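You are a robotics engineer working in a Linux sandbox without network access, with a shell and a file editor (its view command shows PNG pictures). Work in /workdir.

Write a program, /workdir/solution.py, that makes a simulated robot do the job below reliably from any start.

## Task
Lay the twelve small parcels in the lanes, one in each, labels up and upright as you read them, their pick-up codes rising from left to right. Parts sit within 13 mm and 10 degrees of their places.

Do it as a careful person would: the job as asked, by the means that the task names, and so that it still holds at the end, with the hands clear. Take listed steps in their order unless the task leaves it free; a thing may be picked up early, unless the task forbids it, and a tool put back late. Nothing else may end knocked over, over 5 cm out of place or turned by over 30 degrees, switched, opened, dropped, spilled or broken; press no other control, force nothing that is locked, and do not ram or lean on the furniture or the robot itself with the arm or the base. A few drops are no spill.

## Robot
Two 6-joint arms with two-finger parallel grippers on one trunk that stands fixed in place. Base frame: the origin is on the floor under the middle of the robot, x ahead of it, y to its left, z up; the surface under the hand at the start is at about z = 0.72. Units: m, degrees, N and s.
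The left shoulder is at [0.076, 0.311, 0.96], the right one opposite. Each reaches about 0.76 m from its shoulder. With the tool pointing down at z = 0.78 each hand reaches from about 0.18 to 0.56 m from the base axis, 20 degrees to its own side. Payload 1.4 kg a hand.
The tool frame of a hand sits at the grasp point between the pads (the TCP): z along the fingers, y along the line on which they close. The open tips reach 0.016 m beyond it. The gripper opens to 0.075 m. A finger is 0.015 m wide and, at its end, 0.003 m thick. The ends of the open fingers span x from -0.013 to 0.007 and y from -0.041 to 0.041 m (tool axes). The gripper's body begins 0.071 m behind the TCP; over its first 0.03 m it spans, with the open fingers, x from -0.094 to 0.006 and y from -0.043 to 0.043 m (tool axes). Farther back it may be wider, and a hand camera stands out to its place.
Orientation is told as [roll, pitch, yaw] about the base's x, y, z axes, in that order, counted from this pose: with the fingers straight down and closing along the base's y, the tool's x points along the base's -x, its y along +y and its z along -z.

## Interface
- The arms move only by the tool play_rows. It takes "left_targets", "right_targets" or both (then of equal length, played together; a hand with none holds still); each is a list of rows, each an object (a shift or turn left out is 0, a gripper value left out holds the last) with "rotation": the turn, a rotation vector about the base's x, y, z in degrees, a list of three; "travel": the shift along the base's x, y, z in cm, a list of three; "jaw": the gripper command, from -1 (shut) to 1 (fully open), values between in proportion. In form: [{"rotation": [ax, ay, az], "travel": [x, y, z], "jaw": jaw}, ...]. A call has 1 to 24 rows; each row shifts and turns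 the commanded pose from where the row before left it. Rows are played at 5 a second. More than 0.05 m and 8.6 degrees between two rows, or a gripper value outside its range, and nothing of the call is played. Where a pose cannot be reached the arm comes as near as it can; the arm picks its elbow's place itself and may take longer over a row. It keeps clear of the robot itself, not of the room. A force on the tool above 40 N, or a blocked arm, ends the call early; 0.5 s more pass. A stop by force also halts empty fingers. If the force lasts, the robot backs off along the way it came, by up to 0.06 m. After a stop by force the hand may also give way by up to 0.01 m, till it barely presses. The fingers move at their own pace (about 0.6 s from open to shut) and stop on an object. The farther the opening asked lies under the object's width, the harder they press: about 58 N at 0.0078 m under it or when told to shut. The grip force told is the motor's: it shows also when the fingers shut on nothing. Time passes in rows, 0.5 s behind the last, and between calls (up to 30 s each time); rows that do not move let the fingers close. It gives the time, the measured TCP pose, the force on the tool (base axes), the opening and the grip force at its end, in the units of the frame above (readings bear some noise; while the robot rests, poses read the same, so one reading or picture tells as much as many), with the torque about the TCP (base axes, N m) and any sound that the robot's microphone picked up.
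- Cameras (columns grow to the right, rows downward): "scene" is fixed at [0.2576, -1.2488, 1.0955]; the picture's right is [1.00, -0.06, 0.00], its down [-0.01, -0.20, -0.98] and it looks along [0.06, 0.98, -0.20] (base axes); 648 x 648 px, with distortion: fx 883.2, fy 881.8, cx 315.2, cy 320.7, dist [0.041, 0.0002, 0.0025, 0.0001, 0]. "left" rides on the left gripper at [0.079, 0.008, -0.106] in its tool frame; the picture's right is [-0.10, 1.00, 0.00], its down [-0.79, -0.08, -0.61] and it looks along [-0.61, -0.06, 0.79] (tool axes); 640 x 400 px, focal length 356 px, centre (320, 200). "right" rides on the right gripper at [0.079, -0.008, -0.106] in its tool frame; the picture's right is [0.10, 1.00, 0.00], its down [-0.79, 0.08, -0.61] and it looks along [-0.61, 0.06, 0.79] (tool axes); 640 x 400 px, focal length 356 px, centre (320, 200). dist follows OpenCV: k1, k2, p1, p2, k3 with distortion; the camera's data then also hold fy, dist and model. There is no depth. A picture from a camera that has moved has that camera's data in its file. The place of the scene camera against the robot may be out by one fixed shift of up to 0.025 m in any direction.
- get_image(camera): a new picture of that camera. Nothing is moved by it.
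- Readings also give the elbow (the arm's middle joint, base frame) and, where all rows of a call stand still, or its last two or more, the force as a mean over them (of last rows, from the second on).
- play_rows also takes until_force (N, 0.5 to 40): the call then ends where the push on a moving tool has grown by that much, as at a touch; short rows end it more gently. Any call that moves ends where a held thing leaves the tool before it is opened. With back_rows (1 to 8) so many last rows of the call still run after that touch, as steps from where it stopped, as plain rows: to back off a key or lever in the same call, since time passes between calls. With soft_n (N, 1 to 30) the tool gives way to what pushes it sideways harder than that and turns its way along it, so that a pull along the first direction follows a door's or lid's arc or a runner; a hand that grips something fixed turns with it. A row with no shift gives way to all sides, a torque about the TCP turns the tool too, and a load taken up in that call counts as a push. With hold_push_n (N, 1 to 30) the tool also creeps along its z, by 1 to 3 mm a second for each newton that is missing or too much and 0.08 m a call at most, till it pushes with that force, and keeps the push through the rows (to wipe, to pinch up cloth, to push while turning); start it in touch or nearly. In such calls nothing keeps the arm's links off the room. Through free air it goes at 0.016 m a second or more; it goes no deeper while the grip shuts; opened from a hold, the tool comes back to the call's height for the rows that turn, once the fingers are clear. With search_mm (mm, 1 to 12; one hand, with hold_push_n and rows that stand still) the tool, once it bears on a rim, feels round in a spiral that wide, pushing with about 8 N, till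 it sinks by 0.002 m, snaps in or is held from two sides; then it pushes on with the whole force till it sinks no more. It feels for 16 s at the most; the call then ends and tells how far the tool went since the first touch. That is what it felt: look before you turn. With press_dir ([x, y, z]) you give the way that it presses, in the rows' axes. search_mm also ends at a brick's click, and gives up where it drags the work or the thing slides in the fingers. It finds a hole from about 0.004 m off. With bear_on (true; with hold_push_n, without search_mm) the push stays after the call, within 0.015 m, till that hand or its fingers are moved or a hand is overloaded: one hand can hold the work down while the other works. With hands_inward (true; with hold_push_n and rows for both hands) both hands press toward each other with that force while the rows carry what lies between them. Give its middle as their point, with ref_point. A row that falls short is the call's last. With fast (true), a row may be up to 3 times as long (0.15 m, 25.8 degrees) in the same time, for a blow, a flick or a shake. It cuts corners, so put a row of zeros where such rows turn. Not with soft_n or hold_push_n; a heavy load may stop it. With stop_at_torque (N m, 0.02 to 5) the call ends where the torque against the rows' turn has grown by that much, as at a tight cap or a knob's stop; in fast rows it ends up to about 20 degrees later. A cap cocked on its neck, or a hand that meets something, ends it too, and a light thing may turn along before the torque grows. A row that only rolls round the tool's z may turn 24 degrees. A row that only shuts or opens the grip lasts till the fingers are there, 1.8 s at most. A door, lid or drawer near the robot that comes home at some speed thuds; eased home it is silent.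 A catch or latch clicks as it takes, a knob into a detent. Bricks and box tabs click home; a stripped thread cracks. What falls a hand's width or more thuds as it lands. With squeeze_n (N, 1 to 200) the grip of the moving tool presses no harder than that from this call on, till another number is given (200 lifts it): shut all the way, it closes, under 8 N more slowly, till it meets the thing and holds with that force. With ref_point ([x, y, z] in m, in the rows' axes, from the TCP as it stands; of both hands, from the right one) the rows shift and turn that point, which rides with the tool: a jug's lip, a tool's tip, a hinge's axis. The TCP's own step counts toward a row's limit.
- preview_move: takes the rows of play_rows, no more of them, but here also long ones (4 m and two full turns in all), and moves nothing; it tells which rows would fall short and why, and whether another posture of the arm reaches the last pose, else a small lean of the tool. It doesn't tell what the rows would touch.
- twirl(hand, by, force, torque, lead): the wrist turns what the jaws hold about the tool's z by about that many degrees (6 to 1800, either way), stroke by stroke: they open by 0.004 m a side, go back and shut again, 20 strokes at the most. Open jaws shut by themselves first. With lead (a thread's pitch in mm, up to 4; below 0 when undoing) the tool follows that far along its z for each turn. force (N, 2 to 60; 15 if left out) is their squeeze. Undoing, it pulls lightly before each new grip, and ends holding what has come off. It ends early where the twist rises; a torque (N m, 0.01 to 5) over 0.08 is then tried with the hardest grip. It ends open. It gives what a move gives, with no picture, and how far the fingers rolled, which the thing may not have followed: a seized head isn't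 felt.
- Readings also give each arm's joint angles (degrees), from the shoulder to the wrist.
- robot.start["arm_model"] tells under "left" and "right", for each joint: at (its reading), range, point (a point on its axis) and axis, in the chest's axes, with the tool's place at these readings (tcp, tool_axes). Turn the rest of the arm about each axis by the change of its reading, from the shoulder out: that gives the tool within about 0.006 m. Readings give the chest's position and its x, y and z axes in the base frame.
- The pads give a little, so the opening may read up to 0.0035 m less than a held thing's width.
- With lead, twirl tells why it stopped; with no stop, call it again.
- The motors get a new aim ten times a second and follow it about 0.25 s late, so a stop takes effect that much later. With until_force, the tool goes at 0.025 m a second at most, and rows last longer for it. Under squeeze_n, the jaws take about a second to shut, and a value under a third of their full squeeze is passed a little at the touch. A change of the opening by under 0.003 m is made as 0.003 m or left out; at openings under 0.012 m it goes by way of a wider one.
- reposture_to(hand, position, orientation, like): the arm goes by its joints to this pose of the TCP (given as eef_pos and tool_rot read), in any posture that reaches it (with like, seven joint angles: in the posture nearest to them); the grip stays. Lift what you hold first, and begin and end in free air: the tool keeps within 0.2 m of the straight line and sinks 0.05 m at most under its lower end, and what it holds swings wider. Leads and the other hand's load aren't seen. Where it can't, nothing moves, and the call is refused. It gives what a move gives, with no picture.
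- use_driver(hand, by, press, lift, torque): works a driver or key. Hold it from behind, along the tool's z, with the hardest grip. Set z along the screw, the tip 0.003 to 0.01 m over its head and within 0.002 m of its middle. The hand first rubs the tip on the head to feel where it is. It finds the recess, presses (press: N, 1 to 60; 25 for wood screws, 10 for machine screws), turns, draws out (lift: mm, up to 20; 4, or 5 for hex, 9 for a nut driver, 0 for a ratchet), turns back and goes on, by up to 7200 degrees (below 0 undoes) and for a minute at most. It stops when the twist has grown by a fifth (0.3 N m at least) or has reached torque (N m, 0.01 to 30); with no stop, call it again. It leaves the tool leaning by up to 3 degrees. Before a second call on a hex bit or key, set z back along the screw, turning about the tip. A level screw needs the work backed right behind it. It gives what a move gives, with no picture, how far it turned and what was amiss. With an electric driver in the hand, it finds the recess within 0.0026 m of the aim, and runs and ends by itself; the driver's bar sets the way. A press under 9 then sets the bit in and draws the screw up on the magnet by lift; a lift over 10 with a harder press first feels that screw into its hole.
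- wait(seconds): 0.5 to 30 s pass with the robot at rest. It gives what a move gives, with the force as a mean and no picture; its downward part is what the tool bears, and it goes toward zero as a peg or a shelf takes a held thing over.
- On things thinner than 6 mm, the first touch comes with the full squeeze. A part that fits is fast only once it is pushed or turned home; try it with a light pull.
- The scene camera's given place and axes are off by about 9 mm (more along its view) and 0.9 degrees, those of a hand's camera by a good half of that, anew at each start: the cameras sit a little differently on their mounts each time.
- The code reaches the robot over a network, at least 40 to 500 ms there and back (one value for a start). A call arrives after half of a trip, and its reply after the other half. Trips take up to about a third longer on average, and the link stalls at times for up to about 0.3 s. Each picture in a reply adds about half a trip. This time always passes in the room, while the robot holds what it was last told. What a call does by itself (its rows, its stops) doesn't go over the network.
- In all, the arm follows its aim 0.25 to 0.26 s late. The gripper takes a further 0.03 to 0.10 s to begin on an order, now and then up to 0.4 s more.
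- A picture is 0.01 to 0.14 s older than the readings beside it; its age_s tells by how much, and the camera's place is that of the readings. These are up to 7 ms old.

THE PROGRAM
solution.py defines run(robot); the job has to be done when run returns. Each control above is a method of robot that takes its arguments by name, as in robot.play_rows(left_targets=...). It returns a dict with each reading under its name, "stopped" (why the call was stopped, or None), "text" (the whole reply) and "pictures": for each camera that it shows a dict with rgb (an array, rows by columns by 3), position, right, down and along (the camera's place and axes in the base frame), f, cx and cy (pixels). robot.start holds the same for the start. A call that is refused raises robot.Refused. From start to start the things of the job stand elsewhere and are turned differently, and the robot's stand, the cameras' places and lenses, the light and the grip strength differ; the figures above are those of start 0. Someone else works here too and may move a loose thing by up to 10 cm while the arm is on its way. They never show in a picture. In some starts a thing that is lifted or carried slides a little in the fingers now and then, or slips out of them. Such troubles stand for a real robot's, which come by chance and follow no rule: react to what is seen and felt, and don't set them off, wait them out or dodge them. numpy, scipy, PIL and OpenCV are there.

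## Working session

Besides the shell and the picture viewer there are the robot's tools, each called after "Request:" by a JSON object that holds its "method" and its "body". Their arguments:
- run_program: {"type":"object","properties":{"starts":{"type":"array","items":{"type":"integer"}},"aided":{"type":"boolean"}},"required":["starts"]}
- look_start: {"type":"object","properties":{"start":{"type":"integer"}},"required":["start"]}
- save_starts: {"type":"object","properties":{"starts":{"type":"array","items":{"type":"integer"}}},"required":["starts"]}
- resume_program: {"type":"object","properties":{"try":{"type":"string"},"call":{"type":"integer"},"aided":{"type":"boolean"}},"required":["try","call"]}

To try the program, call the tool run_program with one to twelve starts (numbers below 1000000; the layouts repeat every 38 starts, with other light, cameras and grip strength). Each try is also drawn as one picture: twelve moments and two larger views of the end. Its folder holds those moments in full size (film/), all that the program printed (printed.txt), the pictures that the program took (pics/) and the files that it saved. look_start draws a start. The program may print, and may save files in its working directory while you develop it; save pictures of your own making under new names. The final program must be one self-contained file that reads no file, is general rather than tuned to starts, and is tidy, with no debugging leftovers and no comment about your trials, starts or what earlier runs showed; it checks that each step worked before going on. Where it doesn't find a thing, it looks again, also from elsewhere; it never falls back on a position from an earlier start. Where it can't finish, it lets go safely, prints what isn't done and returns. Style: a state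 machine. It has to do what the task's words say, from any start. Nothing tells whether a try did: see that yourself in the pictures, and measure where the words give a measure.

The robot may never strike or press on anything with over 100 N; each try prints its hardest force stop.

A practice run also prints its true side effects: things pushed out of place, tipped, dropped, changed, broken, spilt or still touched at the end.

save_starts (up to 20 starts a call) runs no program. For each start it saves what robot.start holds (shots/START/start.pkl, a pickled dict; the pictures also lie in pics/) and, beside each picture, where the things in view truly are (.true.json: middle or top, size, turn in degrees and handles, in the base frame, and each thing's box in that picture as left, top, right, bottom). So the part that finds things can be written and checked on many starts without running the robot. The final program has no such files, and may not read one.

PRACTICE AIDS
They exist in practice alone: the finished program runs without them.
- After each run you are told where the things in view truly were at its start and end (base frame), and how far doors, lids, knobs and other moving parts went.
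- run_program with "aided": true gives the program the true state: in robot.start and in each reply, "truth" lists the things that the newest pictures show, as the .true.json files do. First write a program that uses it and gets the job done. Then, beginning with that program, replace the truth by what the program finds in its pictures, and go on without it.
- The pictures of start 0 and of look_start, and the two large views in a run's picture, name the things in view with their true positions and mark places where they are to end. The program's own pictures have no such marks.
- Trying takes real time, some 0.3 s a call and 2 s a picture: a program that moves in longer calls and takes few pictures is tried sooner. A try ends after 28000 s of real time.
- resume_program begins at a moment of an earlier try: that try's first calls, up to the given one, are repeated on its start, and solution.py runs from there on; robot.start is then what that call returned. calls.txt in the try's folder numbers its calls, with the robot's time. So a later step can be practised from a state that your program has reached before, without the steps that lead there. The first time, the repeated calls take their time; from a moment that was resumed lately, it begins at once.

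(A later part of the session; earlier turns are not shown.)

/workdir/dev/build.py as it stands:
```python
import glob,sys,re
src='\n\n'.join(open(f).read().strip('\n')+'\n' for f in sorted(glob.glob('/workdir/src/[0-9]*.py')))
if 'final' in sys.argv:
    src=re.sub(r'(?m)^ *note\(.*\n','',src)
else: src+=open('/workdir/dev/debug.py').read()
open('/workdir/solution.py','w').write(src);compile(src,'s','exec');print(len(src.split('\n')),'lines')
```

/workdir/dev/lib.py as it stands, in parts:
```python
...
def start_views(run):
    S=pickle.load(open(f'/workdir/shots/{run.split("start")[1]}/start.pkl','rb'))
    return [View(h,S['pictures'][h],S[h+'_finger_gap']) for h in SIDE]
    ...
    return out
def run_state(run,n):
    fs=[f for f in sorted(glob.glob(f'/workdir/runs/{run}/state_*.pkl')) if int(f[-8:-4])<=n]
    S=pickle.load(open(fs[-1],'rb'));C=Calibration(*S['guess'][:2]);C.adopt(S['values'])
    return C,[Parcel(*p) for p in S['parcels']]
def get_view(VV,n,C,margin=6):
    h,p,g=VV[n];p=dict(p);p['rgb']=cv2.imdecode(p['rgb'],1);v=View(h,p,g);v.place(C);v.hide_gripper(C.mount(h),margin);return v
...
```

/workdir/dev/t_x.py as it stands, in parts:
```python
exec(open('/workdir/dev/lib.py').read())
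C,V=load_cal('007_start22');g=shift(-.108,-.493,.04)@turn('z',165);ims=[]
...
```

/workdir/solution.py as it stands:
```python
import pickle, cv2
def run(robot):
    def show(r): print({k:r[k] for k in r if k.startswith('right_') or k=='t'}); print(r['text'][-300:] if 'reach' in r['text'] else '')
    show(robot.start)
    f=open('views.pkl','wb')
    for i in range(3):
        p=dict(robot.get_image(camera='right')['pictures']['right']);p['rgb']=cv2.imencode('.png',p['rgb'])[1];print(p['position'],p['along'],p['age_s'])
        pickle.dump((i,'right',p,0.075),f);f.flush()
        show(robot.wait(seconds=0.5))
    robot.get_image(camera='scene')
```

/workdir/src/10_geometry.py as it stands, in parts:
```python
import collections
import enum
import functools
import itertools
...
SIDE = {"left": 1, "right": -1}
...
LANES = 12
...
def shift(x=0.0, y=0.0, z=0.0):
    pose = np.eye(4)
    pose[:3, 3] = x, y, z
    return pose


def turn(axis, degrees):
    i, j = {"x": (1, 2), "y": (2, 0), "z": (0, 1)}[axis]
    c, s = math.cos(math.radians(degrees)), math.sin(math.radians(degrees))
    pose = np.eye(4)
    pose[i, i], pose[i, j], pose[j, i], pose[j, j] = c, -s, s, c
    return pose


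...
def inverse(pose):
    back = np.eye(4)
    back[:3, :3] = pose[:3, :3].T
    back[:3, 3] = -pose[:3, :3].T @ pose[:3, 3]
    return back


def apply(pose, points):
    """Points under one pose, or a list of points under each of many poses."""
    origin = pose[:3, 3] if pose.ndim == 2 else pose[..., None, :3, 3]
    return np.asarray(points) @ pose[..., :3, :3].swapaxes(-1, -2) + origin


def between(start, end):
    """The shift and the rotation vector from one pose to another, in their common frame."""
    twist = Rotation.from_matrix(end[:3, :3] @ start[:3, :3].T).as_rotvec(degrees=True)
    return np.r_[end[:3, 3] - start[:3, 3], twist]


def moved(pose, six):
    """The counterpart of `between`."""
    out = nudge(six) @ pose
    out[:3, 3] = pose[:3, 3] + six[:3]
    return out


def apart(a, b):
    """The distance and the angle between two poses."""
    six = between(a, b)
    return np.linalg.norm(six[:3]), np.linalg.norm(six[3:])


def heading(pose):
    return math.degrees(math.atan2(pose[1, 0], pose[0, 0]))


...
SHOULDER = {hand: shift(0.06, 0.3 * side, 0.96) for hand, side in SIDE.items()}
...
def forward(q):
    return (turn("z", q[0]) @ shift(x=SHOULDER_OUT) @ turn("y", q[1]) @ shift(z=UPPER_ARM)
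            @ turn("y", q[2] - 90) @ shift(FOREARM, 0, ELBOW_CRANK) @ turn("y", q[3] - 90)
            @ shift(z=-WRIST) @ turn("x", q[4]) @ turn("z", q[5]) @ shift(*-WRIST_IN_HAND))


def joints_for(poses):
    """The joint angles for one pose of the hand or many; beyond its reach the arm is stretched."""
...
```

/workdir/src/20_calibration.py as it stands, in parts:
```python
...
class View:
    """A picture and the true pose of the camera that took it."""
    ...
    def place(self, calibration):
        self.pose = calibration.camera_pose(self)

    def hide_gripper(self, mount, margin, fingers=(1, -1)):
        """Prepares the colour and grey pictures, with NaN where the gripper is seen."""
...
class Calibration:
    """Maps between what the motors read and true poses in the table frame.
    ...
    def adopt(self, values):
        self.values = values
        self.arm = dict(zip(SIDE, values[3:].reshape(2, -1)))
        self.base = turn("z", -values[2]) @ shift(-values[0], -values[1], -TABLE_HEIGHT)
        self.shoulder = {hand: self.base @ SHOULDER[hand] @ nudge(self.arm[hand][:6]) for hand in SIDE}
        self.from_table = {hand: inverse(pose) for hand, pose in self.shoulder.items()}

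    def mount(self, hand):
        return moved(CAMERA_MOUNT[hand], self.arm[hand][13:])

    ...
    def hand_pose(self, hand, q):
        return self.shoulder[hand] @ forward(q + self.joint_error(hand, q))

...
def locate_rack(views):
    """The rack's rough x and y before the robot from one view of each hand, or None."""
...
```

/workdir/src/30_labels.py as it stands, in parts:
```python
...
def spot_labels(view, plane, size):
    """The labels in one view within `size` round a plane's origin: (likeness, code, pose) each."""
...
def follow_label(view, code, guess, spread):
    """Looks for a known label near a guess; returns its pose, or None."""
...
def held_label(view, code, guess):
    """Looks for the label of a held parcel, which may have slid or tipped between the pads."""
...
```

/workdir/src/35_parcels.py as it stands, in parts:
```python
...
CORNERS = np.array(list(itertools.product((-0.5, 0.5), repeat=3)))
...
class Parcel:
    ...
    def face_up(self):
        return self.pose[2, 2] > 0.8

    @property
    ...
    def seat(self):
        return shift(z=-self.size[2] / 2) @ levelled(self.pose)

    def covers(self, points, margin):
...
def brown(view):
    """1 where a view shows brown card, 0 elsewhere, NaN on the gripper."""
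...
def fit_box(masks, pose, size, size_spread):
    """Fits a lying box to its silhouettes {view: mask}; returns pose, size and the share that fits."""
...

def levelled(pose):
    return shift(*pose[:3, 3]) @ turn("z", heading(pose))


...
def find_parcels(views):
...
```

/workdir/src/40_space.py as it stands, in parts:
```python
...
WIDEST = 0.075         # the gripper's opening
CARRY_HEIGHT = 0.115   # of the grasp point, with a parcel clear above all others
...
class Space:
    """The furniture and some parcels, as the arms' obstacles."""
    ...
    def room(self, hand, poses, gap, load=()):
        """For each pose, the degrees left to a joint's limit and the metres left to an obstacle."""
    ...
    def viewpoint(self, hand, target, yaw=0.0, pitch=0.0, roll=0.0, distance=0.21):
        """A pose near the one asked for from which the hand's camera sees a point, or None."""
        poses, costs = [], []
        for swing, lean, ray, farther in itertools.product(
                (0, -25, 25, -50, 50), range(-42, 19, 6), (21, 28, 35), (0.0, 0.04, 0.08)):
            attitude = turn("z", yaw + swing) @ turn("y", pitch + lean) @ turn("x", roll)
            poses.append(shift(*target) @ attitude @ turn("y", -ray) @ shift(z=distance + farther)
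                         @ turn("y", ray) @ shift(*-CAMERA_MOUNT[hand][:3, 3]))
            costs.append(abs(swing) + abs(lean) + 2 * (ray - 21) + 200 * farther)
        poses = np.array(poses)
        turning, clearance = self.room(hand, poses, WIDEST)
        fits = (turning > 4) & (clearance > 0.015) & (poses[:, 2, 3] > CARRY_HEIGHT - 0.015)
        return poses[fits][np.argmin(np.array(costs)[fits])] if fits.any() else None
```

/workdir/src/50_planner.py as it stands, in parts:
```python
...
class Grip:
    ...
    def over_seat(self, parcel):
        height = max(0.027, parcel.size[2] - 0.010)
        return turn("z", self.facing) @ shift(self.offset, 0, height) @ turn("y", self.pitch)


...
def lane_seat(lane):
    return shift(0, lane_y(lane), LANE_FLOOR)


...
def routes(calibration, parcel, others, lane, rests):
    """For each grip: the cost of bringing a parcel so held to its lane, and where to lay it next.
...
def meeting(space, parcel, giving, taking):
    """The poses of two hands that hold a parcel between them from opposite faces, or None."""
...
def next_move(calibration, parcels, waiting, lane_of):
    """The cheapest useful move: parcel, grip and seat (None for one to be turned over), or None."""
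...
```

View /workdir/tmp/a.png

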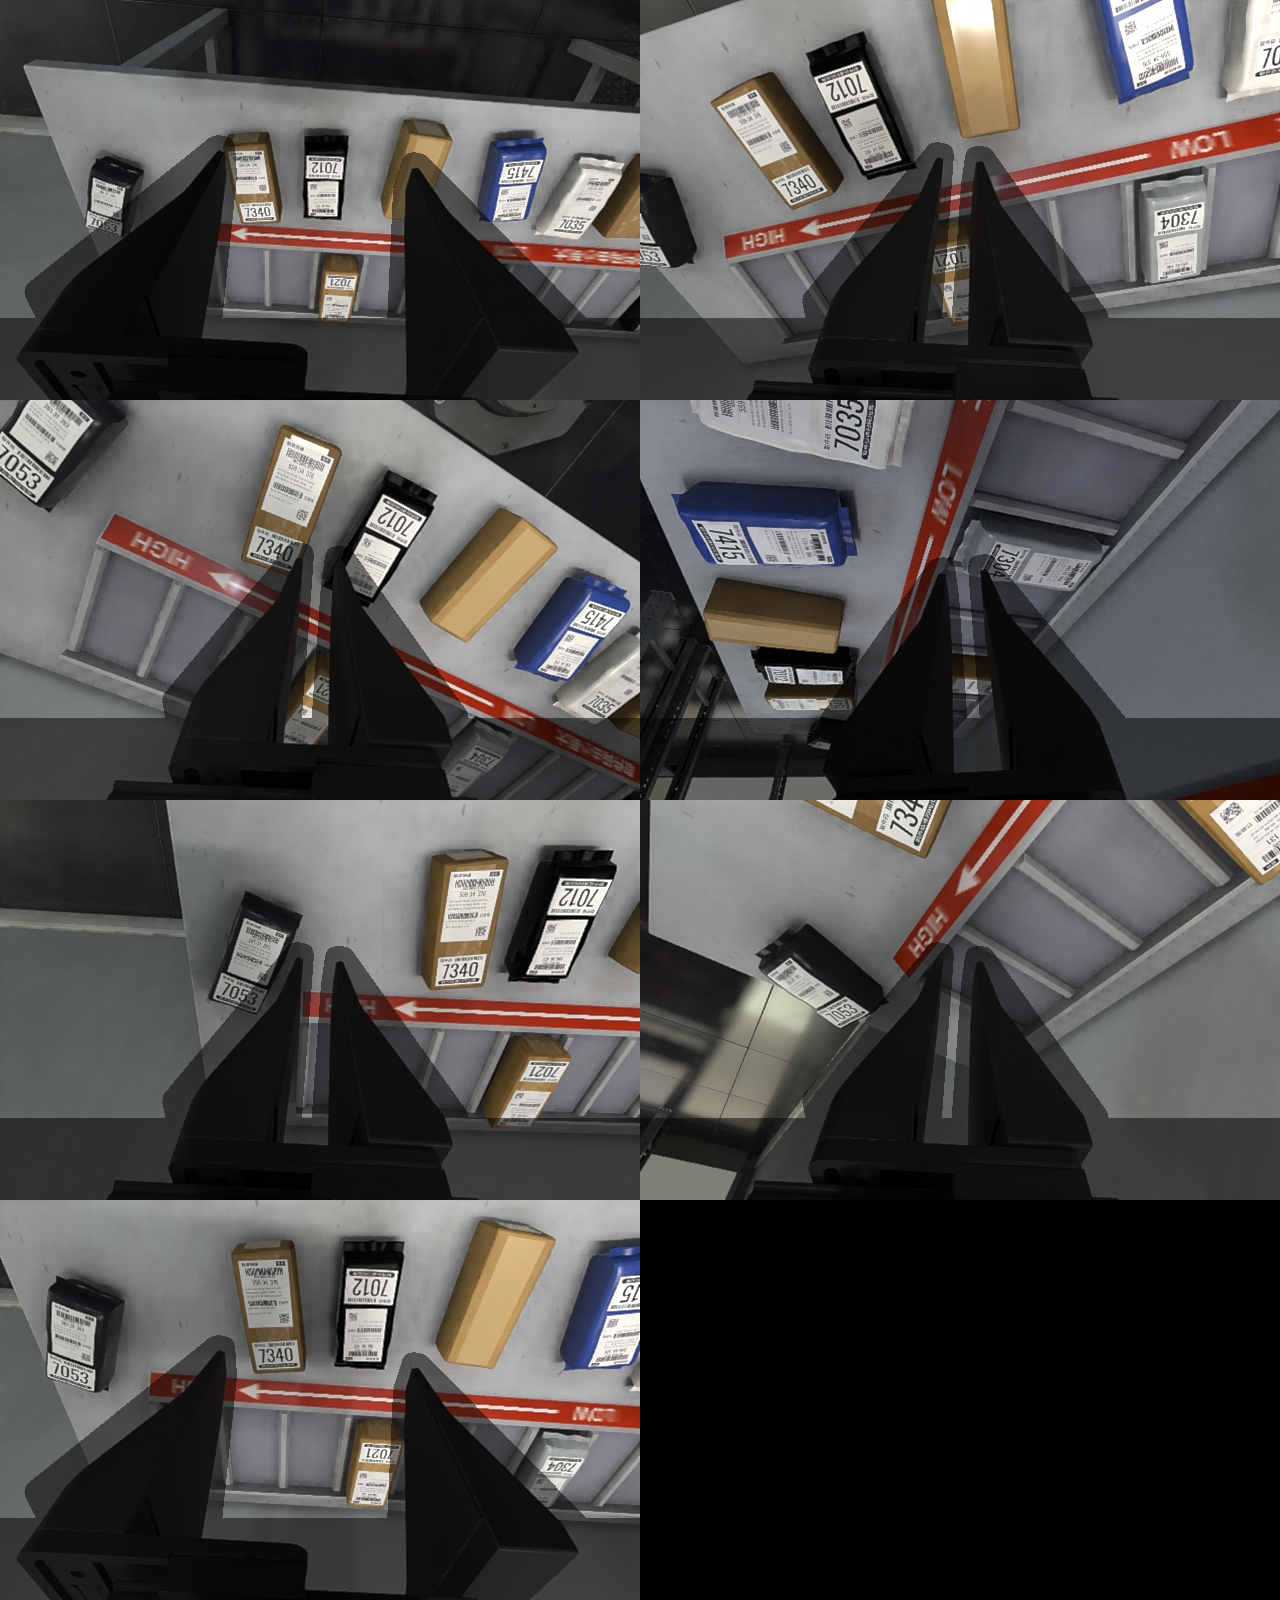

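```bash
cd /workdir && cp -r src tmp/src_v1 && python - <<'EOF'
def sub(f,a,b,n=1):
    s=open(f).read();assert s.count(a)>=1,(f,a);open(f,'w').write(s.replace(a,b) if n==0 else s.replace(a,b,n))
sub('src/10_geometry.py','import collections\n','import collections\nimport contextlib\n')
sub('src/35_parcels.py','''        return self.pose[2, 2] > 0.8
''','''        return self.pose[2, 2] > 0
''')
sub('src/35_parcels.py','''        return shift(z=-self.size[2] / 2) @ levelled(self.pose)
''','''        return self.pose @ turn("x", 0 if self.face_up else 180) @ shift(z=-self.size[2] / 2)
''')
sub('src/35_parcels.py','''def levelled(pose):
    return shift(*pose[:3, 3]) @ turn("z", heading(pose))
''','''def levelled(label):
    """Takes out of a label's pose what slant the wrapping alone can give it."""
    if label[2, 2] < math.cos(math.radians(6)):
        return label
    return shift(*label[:3, 3]) @ turn("z", heading(label))
''')
sub('src/40_space.py','''        fits = (turning > 4) & (clearance > 0.015) & (poses[:, 2, 3] > CARRY_HEIGHT - 0.015)
''','''        costs = np.array(costs) + 0.5 * np.maximum(45 - self.calibration.joints(hand, poses)[:, 2], 0)
        fits = (turning > 4) & (clearance > 0.015) & (poses[:, 2, 3] > CARRY_HEIGHT - 0.015)
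''')
sub('src/40_space.py','np.array(costs)[fits]','costs[fits]')
EOF
cat > src/45_arms.py <<'EOF'
# ----------------------------------------------------------------------------
# Moving the arms and looking
# ----------------------------------------------------------------------------

SQUEEZE, TOUCH = 25.0, 20.0   # newtons
BRISK, SLOW = 0.035, 0.010    # metres a row
ROW_TURN, ROWS_A_CALL = 7.5, 24
EASING = (0.45, 0.15)         # of a last row, left for two shorter ones


class Stopped(Exception):
    """A move ended early."""


class Arms:
    """Both arms, steered by true poses in the table frame."""

    def __init__(self, robot):
        self.robot, self.reading, self.calibration = robot, robot.start, Calibration()

    def told(self, hand):
        roll, pitch, yaw = self.reading[hand + "_tool_rot"]
        return (shift(*self.reading[hand + "_eef_pos"])
                @ turn("z", yaw) @ turn("y", pitch) @ turn("x", roll))

    def joints(self, hand):
        return joints_for(inverse(SHOULDER[hand]) @ self.told(hand))

    def pose(self, hand):
        return self.calibration.hand_pose(hand, self.joints(hand))

    def gap(self, hand):
        return self.reading[hand + "_finger_gap"]

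    def rows(self, hand, legs, stride):
        """Rows of even length along each leg, a list of poses, from where the hand is."""
        rows, last, joints = [], self.told(hand), [self.joints(hand)]
        for leg in legs:
            joints = np.r_[joints[-1:], self.calibration.joints(hand, np.array(leg))]
            aims = [last] + [SHOULDER[hand] @ forward(q) for q in joints[1:]]
            steps = np.array([between(*pair) for pair in itertools.pairwise(aims)])
            lengths = 1e-6 + np.max([np.linalg.norm(steps[:, :3], axis=1) / stride,
                                     np.linalg.norm(steps[:, 3:], axis=1) / ROW_TURN,
                                     abs(np.diff(joints, axis=0)).max(axis=1) / ROW_TURN], axis=0)
            marks = np.r_[0, lengths.cumsum()]
            count = math.ceil(marks[-1])
            ticks = np.r_[1:count, count - np.array(EASING if leg is legs[-1] else ()), count]
            for mark in ticks / count * marks[-1]:
                index = np.searchsorted(marks, mark) - 1
                aim = moved(aims[index], steps[index] * (mark - marks[index]) / lengths[index])
                step, last = between(last, aim), aim
                rows.append({"travel": (100 * step[:3]).tolist(), "rotation": step[3:].tolist()})
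        return rows

    def play(self, rows, **options):
        """Plays {hand: rows}, the shorter list held at its end."""
        count = max(map(len, rows.values()))
        rows = {hand: own + [{}] * (count - len(own)) for hand, own in rows.items()}
        size = math.ceil(count / math.ceil(count / ROWS_A_CALL))
        for first in range(0, count, size):
            targets = {hand + "_targets": own[first:first + size] for hand, own in rows.items()}
            self.reading = self.robot.play_rows(**targets, **options)
            if self.reading["stopped"]:
                raise Stopped(self.reading["stopped"])

    def move(self, hand, *legs, stride=BRISK, gap=None, **options):
        rows = self.rows(hand, legs, stride)
        if gap is not None:
            rows[0]["jaw"] = jaw_for(gap)
        self.play({hand: rows}, **options)

    def settle(self, hand, pose, within, **options):
        """Makes up for the arm's friction till it rests this near a pose, along the hand's axes."""
        for _ in range(4):
            off = between(np.eye(4), inverse(pose) @ self.pose(hand))
            note(self, '  settle', off * MM, self.joints(hand)[2], self.reading[hand + '_contact_force'])
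            if (abs(off[:3]) < within).all() and np.linalg.norm(off[3:]) < 1.2:
                return
            self.move(hand, [pose], stride=SLOW, **options)

    def feel_way(self, hand, pose, within):
        """Goes gently to a pose, or until it touches; returns how far from it the hand stays."""
        with contextlib.suppress(Stopped):
            self.move(hand, line(self.pose(hand), pose), stride=SLOW, until_force=TOUCH)
            self.settle(hand, pose, within, until_force=TOUCH)
        return apart(self.pose(hand), pose)[0]

    def set_gap(self, hand, gap):
        self.play({hand: [{"jaw": jaw_for(gap)}]}, squeeze_n=SQUEEZE)

    def look(self, hand):
        """A picture from the hand's camera, taken once the arm has stopped swaying."""
        for _ in range(3):
            picture = self.robot.get_image(camera=hand)["pictures"][hand]
            sway = picture["position"] - apply(self.told(hand), CAMERA_MOUNT[hand][:3, 3])
            note(self, '  sway', sway * 1e3, self.joints(hand)[2])
            if np.linalg.norm(sway) < 0.0012:
                break
            self.reading = self.robot.wait(seconds=0.5)
        view = View(hand, picture, self.gap(hand))
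        view.place(self.calibration)
        view.hide_gripper(self.calibration.mount(hand), 6)
        return view


def jaw_for(gap):
    return float(np.clip(2 * gap / WIDEST - 1, -1, 1))


def line(start, end):
    return [moved(start, share * between(start, end)) for share in np.linspace(0, 1, 7)[1:]]


def raised(pose, height=CARRY_HEIGHT):
    return shift(z=max(0.0, height - pose[2, 3])) @ pose
EOF
cat > src/60_job.py <<'EOF'
# ----------------------------------------------------------------------------
# The job, as a state machine
# ----------------------------------------------------------------------------

# Survey stations of the left hand, mirrored for the right one: the point looked at (x, y),
# the hand's yaw, pitch and roll, and the camera's distance.
STATIONS = [(-0.14, 0.45, -40, 12, 0, 0.28), (-0.09, 0.38, -20, 0, 0, 0.28),
            (0.06, 0.38, 0, 12, 0, 0.28), (-0.10, 0.38, 55, 0, 0, 0.30),
            (-0.18, 0.32, 40, 12, 0, 0.28), (-0.25, 0.32, 0, 12, 0, 0.31),
            (-0.15, 0.32, -20, 18, 0, 0.31), (-0.02, 0.30, 0, -25, 0, 0.28),
            (-0.10, 0.22, 0, 5, -22, 0.32), (-0.21, 0.23, 40, 18, 0, 0.31),
            (-0.23, 0.19, 0, 12, 0, 0.31), (0.04, 0.13, 0, 0, 0, 0.28),
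            (0.00, 0.08, -40, 18, 0, 0.31), (-0.10, 0.08, -65, -5, 0, 0.29)]
PEERING_GAP = 0.013    # fingers this close hide little of a picture
PAD_GIVE = 0.001
HOVER = 0.068          # of the grasp point over a seat, with the fingertips above any parcel
FOR_GRASP = (0.0035, 0.0013, 0.0035)   # how near the hand has to be, along its axes
FOR_RELEASE = (0.0020, 0.0015, 0.0025)


class State(enum.Enum):
    ORIENT = enum.auto()
    SURVEY = enum.auto()
    CHOOSE = enum.auto()
    INSPECT = enum.auto()
    PICK_UP = enum.auto()
    HAND_OVER = enum.auto()
    ROUTE = enum.auto()
    SET_DOWN = enum.auto()
    CHECK = enum.auto()
    RECOVER = enum.auto()
    FINISH = enum.auto()


MOST_VISITS = {State.ORIENT: 3, State.SURVEY: 12, State.CHOOSE: 80, State.RECOVER: 16}


class Job:
    def __init__(self, robot):
        self.arms = Arms(robot)
        self.start_views = [View(hand, robot.start["pictures"][hand], self.arms.gap(hand))
                            for hand in SIDE]
        self.calibrated = False
        self.parcels = []
        self.blocked = []         # what was felt in the way since the last survey
        self.surveyed = False     # nothing has been touched since the last survey
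        self.parcel = self.grip = self.seat = None   # the move in hand
        self.hold = None          # the held parcel's pose in the hand
        self.visits = collections.Counter()

    def run(self):
        state = State.ORIENT
        while state is not State.FINISH and self.visits[state] < MOST_VISITS.get(state, math.inf):
            self.visits[state] += 1
            note(self, state.name)
            try:
                state = getattr(self, state.name.lower())()
            except (Stopped, self.arms.robot.Refused) as reason:
                print(f"{state.name} ended early: {reason}")
                note(self, 'STOP', reason)
                state = State.RECOVER
        self.finish()

    # -- helpers --

    @property
    def others(self):
        return [parcel for parcel in self.parcels if parcel is not self.parcel] + self.blocked

    def space(self, parcels=None):
        lying = self.parcels if self.hold is None else self.others
        return Space(self.arms.calibration, lying if parcels is None else parcels)

    def rest_pose(self, hand):
        return self.arms.calibration.base @ shift(0.29, 0.44 * SIDE[hand], 0.95)

    def way(self, hand, pose):
        """The legs by which a hand goes up, if it is low, and across to a pose."""
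        here, load = self.arms.pose(hand), ()
        if self.hold is not None and hand == self.grip.hand:
            load = np.c_[apply(self.hold, CORNERS * self.parcel.size), np.zeros(len(CORNERS))]
        across = self.space().way(hand, raised(here), pose, self.arms.gap(hand), load)
        low = here[2, 3] < CARRY_HEIGHT - 0.02
        return [line(here, raised(here)), across] if low else [across[1:]]

    def go(self, hand, pose, gap=None):
        self.arms.move(hand, *self.way(hand, pose), gap=gap)

    def go_both(self, poses, gap):
        rows = {hand: self.arms.rows(hand, self.way(hand, pose), BRISK)
                for hand, pose in poses.items()}
        for own in rows.values():
            own[0]["jaw"] = jaw_for(gap)
        self.arms.play(rows)

    def park(self, hand):
        if apart(self.arms.pose(hand), self.rest_pose(hand))[0] > 0.03:
            self.go(hand, self.rest_pose(hand))

    def lane_of(self, parcel):
        """Its rank among the codes read so far; a middle lane while its own is unread."""
        if parcel.code is None:
            return LANES // 2
        return sum(other.code is not None and other.code < parcel.code for other in self.parcels)

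    def in_place(self, parcel):
        if parcel.code is None or not parcel.face_up:
            return False
        off = abs(between(lane_seat(self.lane_of(parcel)), parcel.seat))
        return (off < [0.008, 0.006, 0.006, 5.0, 5.0, 5.0]).all()

    def look_at(self, hand, parcel, yaw):
        """Takes a picture of a lying parcel; returns it, or None if the hand cannot."""
        target = (parcel.pose @ parcel.label if parcel.face_up else parcel.pose)[:3, 3]
        pose = self.space().viewpoint(hand, target, yaw, distance=0.21 if parcel.face_up else 0.28)
        if pose is None:
            return None
        self.go(hand, pose, WIDEST)
        return self.arms.look(hand)

    def follow(self, view):
        """Brings the chosen parcel's pose up to date; tells whether the view shows it."""
        parcel = self.parcel
        if not parcel.face_up:
            pose, _, share = fit_box({view: brown(view)}, parcel.pose, parcel.size, 0.0001)
            note(self, 'box', share, between(np.eye(4), inverse(parcel.pose) @ pose) * MM)
            if share > 0.55:
                parcel.pose = pose
            return share > 0.55
        label = follow_label(view, parcel.code, parcel.pose @ parcel.label, RESTING)
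        note(self, 'label', label is not None and between(np.eye(4), inverse(parcel.pose @ parcel.label) @ label) * MM)
        if label is not None:
            parcel.pose = levelled(label) @ inverse(parcel.label)
        return label is not None

    def sight(self):
        """Looks for the chosen parcel from where the hand is and, failing that, from elsewhere."""
        hand = self.grip.hand
        if self.follow(self.arms.look(hand)):
            return True
        view = self.look_at(hand, self.parcel, heading(self.arms.pose(hand)))
        return view is not None and self.follow(view)

    def hover(self):
        """Brings the open hand over the chosen parcel; returns the grasp and the pose above it."""
        hand, parcel, grip = self.grip.hand, self.parcel, self.grip.over_seat(self.parcel)
        grasp, above = parcel.seat @ grip, parcel.seat @ shift(z=HOVER - grip[2, 3]) @ grip
        if apart(self.arms.pose(hand), above)[0] > 0.02:
            gap = parcel.size[1] + 2 * LEAST_PLAY
            spare = self.space(self.others).room(hand, grasp[None], gap)[1][0] - 0.002
            self.arms.move(hand, *self.way(hand, raised(above, CARRY_HEIGHT - 0.01)), [above],
                           gap=gap + 2 * np.clip(spare, 0, 0.005))
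        return grasp, above

    def holds(self, hand):
        shut = self.arms.reading[hand + "_gripper_force"] > SQUEEZE / 4
        return shut and -0.012 < self.arms.gap(hand) - self.parcel.size[1] < 0.006

    def review_hold(self):
        """Looks at the label between the fingers, as the parcel may have slid."""
        hand, parcel = self.grip.hand, self.parcel
        view = self.arms.look(hand)
        view.hide_gripper(self.arms.calibration.mount(hand), 0, fingers=())
        here = view.pose @ inverse(self.arms.calibration.mount(hand))
        expected = here @ self.hold @ parcel.label
        label = held_label(view, parcel.code, expected)
        note(self, 'held', label is not None and between(np.eye(4), inverse(expected) @ label) * MM, self.arms.gap(hand))
        if label is not None and (apart(expected, label) > np.array([0.004, 4.0])).any():
            self.hold = squared(inverse(here) @ label @ inverse(parcel.label))

    def release_pose(self, lying):
        """The hand's pose that lays the held parcel down level, or as nearly as the arm can."""
        tilted = [lying @ turn("y", tilt) for tilt in sorted(range(-30, 31, 3), key=abs)]
        bottoms = apply(np.array(tilted), CORNERS * self.parcel.size)[..., 2].min(axis=1)
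        poses = np.array([shift(z=self.seat[2, 3] + 0.001 - bottom) @ pose @ inverse(self.hold)
                          for pose, bottom in zip(tilted, bottoms)])
        turning, clearance = self.space([]).room(self.grip.hand, poses, self.parcel.size[1])
        return poses[np.argmax((turning > 1) & (clearance > -0.002))]

    # -- states --

    def orient(self):
        """Finds the rack roughly."""
        for x, pitch in ((0.27, 0), (0.33, 0), (0.27, 15), (0.36, -12)):
            self.arms.play({hand: self.arms.rows(hand, [line(
                self.arms.pose(hand), shift(x, 0.28 * side, 0.28) @ turn("y", pitch))], BRISK)
                for hand, side in SIDE.items()})
            views = [self.arms.look(hand) for hand in SIDE]
            rack = locate_rack(views)
            if rack is not None:
                self.start_views += views
                self.arms.calibration = Calibration(*rack)
                return State.SURVEY
        return State.FINISH

    def survey(self):
        """Sweeps both cameras over the table and finds all parcels."""
        self.parcel, self.blocked, views = None, [], []
        aside = 0.02 * ((self.visits[State.SURVEY] % 3) - 1)
        self.go_both({hand: self.rest_pose(hand) for hand in SIDE}, PEERING_GAP)
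        for stations in zip(STATIONS, reversed(STATIONS)):
            poses = {hand: self.space().viewpoint(hand, (x + aside / 2, side * y + aside, 0.035),
                                                  side * yaw, pitch, side * roll, distance)
                     for (hand, side), (x, y, yaw, pitch, roll, distance) in zip(SIDE.items(), stations)}
            poses = {hand: pose for hand, pose in poses.items() if pose is not None}
            if poses:
                self.go_both(poses, PEERING_GAP)
                views += [self.arms.look(hand) for hand in poses]
        if not self.calibrated:
            self.calibrated = self.arms.calibration.fit(views + self.start_views)
            note(self, 'calibration', self.calibrated, self.arms.calibration.values)
            if not self.calibrated:
                self.arms.calibration = Calibration()
                return State.ORIENT
            for view in views:
                view.hide_gripper(self.arms.calibration.mount(view.hand), 6)
        self.go_both({hand: self.rest_pose(hand) for hand in SIDE}, PEERING_GAP)
        known, self.parcels = {parcel.code: parcel for parcel in self.parcels}, find_parcels(views)
        doubtful = [parcel for parcel in self.parcels if parcel.sightings == 1]
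        for parcel in doubtful:
            hand = "left" if parcel.pose[1, 3] > self.arms.calibration.base[1, 3] else "right"
            views += filter(None, [self.look_at(hand, parcel, yaw) for yaw in (-25, 25)])
            self.park(hand)
        if doubtful:
            self.parcels = find_parcels(views)
        for parcel in self.parcels:
            if parcel.code is not None and parcel.code in known:
                label = parcel.pose @ parcel.label
                parcel.size, parcel.carton = known[parcel.code].size, known[parcel.code].carton
                parcel.pose = label @ inverse(parcel.label)
        note(self, 'parcels', self.parcels)
        self.surveyed = True
        return State.CHOOSE if len(self.parcels) == LANES else State.SURVEY

    def choose(self):
        """Picks the next move; unread parcels are turned over first, as the order depends on them."""
        waiting = [parcel for parcel in self.parcels if not self.in_place(parcel)]
        move = next_move(self.arms.calibration, self.parcels, waiting, self.lane_of)
        if move is None:
            return State.FINISH if self.surveyed else State.SURVEY
        self.parcel, self.grip, self.seat = move
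        note(self, 'move', self.parcel.code, self.parcel.pose[:3, 3], round(heading(self.parcel.pose)), self.grip, self.seat is not None and (self.seat[:3, 3].round(3), round(heading(self.seat))))
        return State.INSPECT

    def inspect(self):
        """Looks at the parcel from right above it, as it may have been moved."""
        before = self.parcel.pose
        self.park(other_hand(self.grip.hand))
        self.hover()
        if not self.sight():
            return State.SURVEY
        change = abs(between(np.eye(4), inverse(before) @ self.parcel.pose))
        return State.PICK_UP if (change < [0.01, 0.005, 0.005, 8, 8, 4]).all() else State.CHOOSE

    def pick_up(self):
        arms, hand, parcel = self.arms, self.grip.hand, self.parcel
        self.surveyed = False
        grasp, above = self.hover()
        arms.settle(hand, above, FOR_GRASP)
        if arms.feel_way(hand, grasp, FOR_GRASP) > 0.008:
            return State.RECOVER
        arms.set_gap(hand, 0.0)
        note(self, 'shut', between(np.eye(4), inverse(grasp) @ arms.pose(hand)) * MM, arms.gap(hand), arms.reading[hand + '_gripper_force'])
        if not self.holds(hand):
            return State.RECOVER
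        parcel.size[1] = arms.gap(hand) + PAD_GIVE
        self.hold = squared(inverse(arms.pose(hand)) @ parcel.pose)
        arms.move(hand, line(grasp, raised(grasp)), stride=2 * SLOW)
        if not self.holds(hand):
            return State.RECOVER
        return State.SET_DOWN if parcel.face_up else State.HAND_OVER

    def hand_over(self):
        """Turns a parcel label up: the other hand takes it by the opposite face."""
        arms, parcel, giver = self.arms, self.parcel, self.grip.hand
        taker = other_hand(giver)
        taking = Grip(taker, 0, -GRIP_OFFSET, -18)
        poses = meeting(self.space(), parcel, self.grip, taking)
        if poses is None:
            return State.RECOVER
        self.go(giver, poses[0])
        self.go(taker, poses[1] @ shift(z=STAND_OFF), WIDEST)
        if not self.holds(giver):
            return State.RECOVER
        parcel.pose = arms.pose(giver) @ self.hold
        face = parcel.pose @ shift(z=parcel.size[2] / 2)
        labels = spot_labels(arms.look(taker), face, (0.18, 0.12))
        note(self, 'read', [(l, c, between(parcel.pose @ parcel.label, p) * MM) for l, c, p in labels])
        if labels:
            _, parcel.code, label = max(labels, key=lambda found: found[0])
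            parcel.pose = label @ inverse(parcel.label)
            self.hold = squared(inverse(arms.pose(giver)) @ parcel.pose)
        facing = 0 if parcel.pose[:3, 0] @ poses[1][:3, 0] > 0 else 180
        taking = Grip(taker, facing, taking.offset, taking.pitch)
        grasp = parcel.pose @ shift(z=-parcel.size[2] / 2) @ taking.over_seat(parcel)
        note(self, 'grasp', between(poses[1], grasp) * MM)
        near = grasp @ shift(z=0.045)
        arms.move(taker, line(arms.pose(taker), near), stride=SLOW)
        arms.settle(taker, near, FOR_GRASP)
        if arms.feel_way(taker, grasp, FOR_GRASP) > 0.008:
            return State.RECOVER
        arms.set_gap(taker, 0.0)
        note(self, 'taken', between(grasp, arms.pose(taker)) * MM, arms.gap(taker), arms.gap(giver))
        if not self.holds(taker):
            return State.RECOVER
        self.grip, self.hold = taking, squared(inverse(arms.pose(taker)) @ parcel.pose)
        self.withdraw(giver)
        self.park(giver)
        return State.ROUTE

    def withdraw(self, hand):
        """Opens a hand that is stretched out sideways and draws it back."""
        self.arms.set_gap(hand, WIDEST)
        here = self.arms.pose(hand)
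        self.arms.move(hand, line(here, here @ shift(z=STAND_OFF)), stride=2 * SLOW)

    def route(self):
        """Finds a seat for the parcel in hand."""
        costs, seats = routes(self.arms.calibration, self.parcel, self.others,
                              self.lane_of(self.parcel), rests=True)
        index = GRIPS.index(self.grip)
        self.seat = seats[index]
        note(self, 'onward', costs[index], self.seat[:3, 3], heading(self.seat))
        return State.SET_DOWN if costs[index] < np.inf else State.FINISH

    def set_down(self):
        arms, hand, parcel = self.arms, self.grip.hand, self.parcel
        face_up = self.hold[2, 2] > 0
        lying = self.seat @ shift(z=parcel.size[2] / 2) @ turn("x", 0 if face_up else 180)
        self.go(hand, raised(self.release_pose(lying)))
        if not self.holds(hand):
            return State.RECOVER
        if face_up and parcel.code is not None:
            self.review_hold()
        release = self.release_pose(lying)
        above = shift(z=0.018) @ release
        arms.move(hand, line(arms.pose(hand), raised(release)), line(raised(release), above),
                  stride=1.5 * SLOW)
        arms.settle(hand, above, FOR_RELEASE)
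        short = arms.feel_way(hand, release, FOR_GRASP)
        note(self, 'down', between(release, arms.pose(hand)) * MM, arms.reading[hand + '_contact_force'])
        if short > 0.010 or not self.holds(hand):
            self.blocked.append(Parcel(lying, parcel.size, parcel.carton))
            return State.RECOVER
        arms.set_gap(hand, parcel.size[1] + 2 * LEAST_PLAY)
        parcel.pose, self.hold = lying, None
        here = arms.pose(hand)
        arms.move(hand, line(here, raised(here, CARRY_HEIGHT - 0.01)), stride=1.5 * SLOW)
        return State.SURVEY if self.blocked or parcel.code is None else State.CHECK

    def check(self):
        """Sees where the parcel has come to lie."""
        return State.CHOOSE if self.sight() else State.SURVEY

    def recover(self):
        """Frees the empty hands; a parcel that is still held is laid down elsewhere."""
        if self.hold is not None and not self.holds(self.grip.hand):
            self.hold = None
        empty = [hand for hand in SIDE if self.hold is None or hand != self.grip.hand]
        for hand in empty:
            if self.arms.pose(hand)[2, 2] < 0.5:
                self.withdraw(hand)
            elif self.parcel is not None and self.arms.reading[hand + "_gripper_force"] > 2:
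                self.arms.set_gap(hand, max(self.arms.gap(hand), self.parcel.size[1]) + 0.007)
        for hand in empty:
            self.park(hand)
        if self.hold is not None:
            return State.ROUTE
        return State.SURVEY if self.start_views[2:] else State.ORIENT

    def finish(self):
        self.hold = None
        for hand in SIDE:
            self.park(hand)
        print("Not in place:", [parcel.code for parcel in self.parcels if not self.in_place(parcel)])


def other_hand(hand):
    return "left" if hand == "right" else "right"


def squared(hold):
    """A parcel's pose in the hand once the fingers have centred it and turned it square."""
    across = np.array([0.0, np.sign(hold[1, 1]), 0.0])
    along = hold[:3, 0] * [1, 0, 1] / math.hypot(hold[0, 0], hold[2, 0])
    pose = shift(hold[0, 3], 0, hold[2, 3])
    pose[:3, :3] = np.c_[along, across, np.cross(along, across)]
    return pose


def run(robot):
    Job(robot).run()
EOF
cat > dev/debug.py <<'EOF'


# DEBUG
import pickle, time
MM = np.array([1e3, 1e3, 1e3, 1, 1, 1])
np.set_printoptions(precision=1, suppress=True, linewidth=250)
_T0 = time.time(); _LOG = open('notes.txt', 'w'); _PICS = []; _CALLS = [0]
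def note(job, *a):
    arms = getattr(job, 'arms', job)
    if a[0] == 'parcels':
        a = ('parcels', len(a[1]), ''.join('\n        %s%s n=%d %s yaw %.1f tilt %.0f %s' % (''.join(map(str, p.code or '?')), 'c' * int(p.carton), p.sightings, p.pose[:3, 3] * 1e3, heading(p.pose), math.degrees(math.acos(min(1, max(-1, p.pose[2, 2])))), p.size * 1e3) for p in sorted(a[1], key=lambda p: p.code or (9,))))
    with np.printoptions(precision=3 if a[0] in ('calibration', 'move', 'onward') else 1):
        print('%4d %4.0f %6.1f' % (_CALLS[0], time.time() - _T0, arms.reading.get('t', 0)), *[round(float(x), 4) if isinstance(x, (float, np.floating)) else x for x in a], file=_LOG, flush=True)
    if a[0] in ('INSPECT', 'SURVEY', 'PICK_UP', 'CHECK', 'CHOOSE', 'SET_DOWN', 'HAND_OVER', 'RECOVER'):
        with open('states.pkl', 'ab') as f:
            pickle.dump(dict(call=_CALLS[0], state=a[0], values=arms.calibration.values, guess=arms.calibration.guess, parcels=[(p.pose, p.size, p.carton, p.code) for p in job.parcels],
                             chosen=job.parcels.index(job.parcel) if job.parcel in job.parcels else None, grip=job.grip and tuple(vars(job.grip).values()), seat=job.seat, hold=job.hold), f)
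class _Spy:
    def __init__(s, r): s._r = r; s.start = s.last = r.start; s.Refused = r.Refused
    def __getattr__(s, n):
        def call(**k):
            _CALLS[0] += 1
            r = getattr(s._r, n)(**k)
            if n == 'get_image':
                p = dict(r['pictures'][k['camera']]); p['rgb'] = cv2.imencode('.jpg', p['rgb'], [cv2.IMWRITE_JPEG_QUALITY, 97, cv2.IMWRITE_JPEG_SAMPLING_FACTOR, cv2.IMWRITE_JPEG_SAMPLING_FACTOR_444])[1]
                with open('views.pkl', 'ab') as f: pickle.dump((_CALLS[0], k['camera'], p, s.last[k['camera'] + '_finger_gap']), f)
            else:
                s.last = r
                odd = [l for l in r['text'].split('\n') if any(w in l for w in ('reach', 'sound', 'short', 'thud', 'left the', 'stopp', 'slid', 'slip'))]
                if odd or r['stopped']: print('   !', _CALLS[0], r['stopped'], odd, file=_LOG, flush=True)
            return r
        return call
def run(robot):
    Job(_Spy(robot)).run()
EOF
python - <<'EOF'
s=open('/workdir/dev/lib.py').read()
a=s.index('def run_state');b=s.index('def get_view')
s=s[:a]+'''def run_states(run):
    out=[]
    with open(f'/workdir/runs/{run}/states.pkl','rb') as f:
        while True:
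            try: out.append(pickle.load(f))
            except EOFError: return out
def run_state(run,n,full=False):
    S=[s for s in run_states(run) if s['call']<=n][-1];C=Calibration(*S['guess'][:2]);C.adopt(S['values'])
    return (C,[Parcel(*p) for p in S['parcels']])+((S,) if full else ())
def note(*a): pass
MM=np.array([1e3,1e3,1e3,1,1,1])
'''+s[b:]
open('/workdir/dev/lib.py','w').write(s)
EOF
python dev/build.py; python -m pyflakes solution.py 2>/dev/null | head; df -h /workdir | tail -1; du -sh runs/008_start24
```

```text
1646 lines
/dev/vda        252G  2.6G   79G   4% /
169M	runs/008_start24
```

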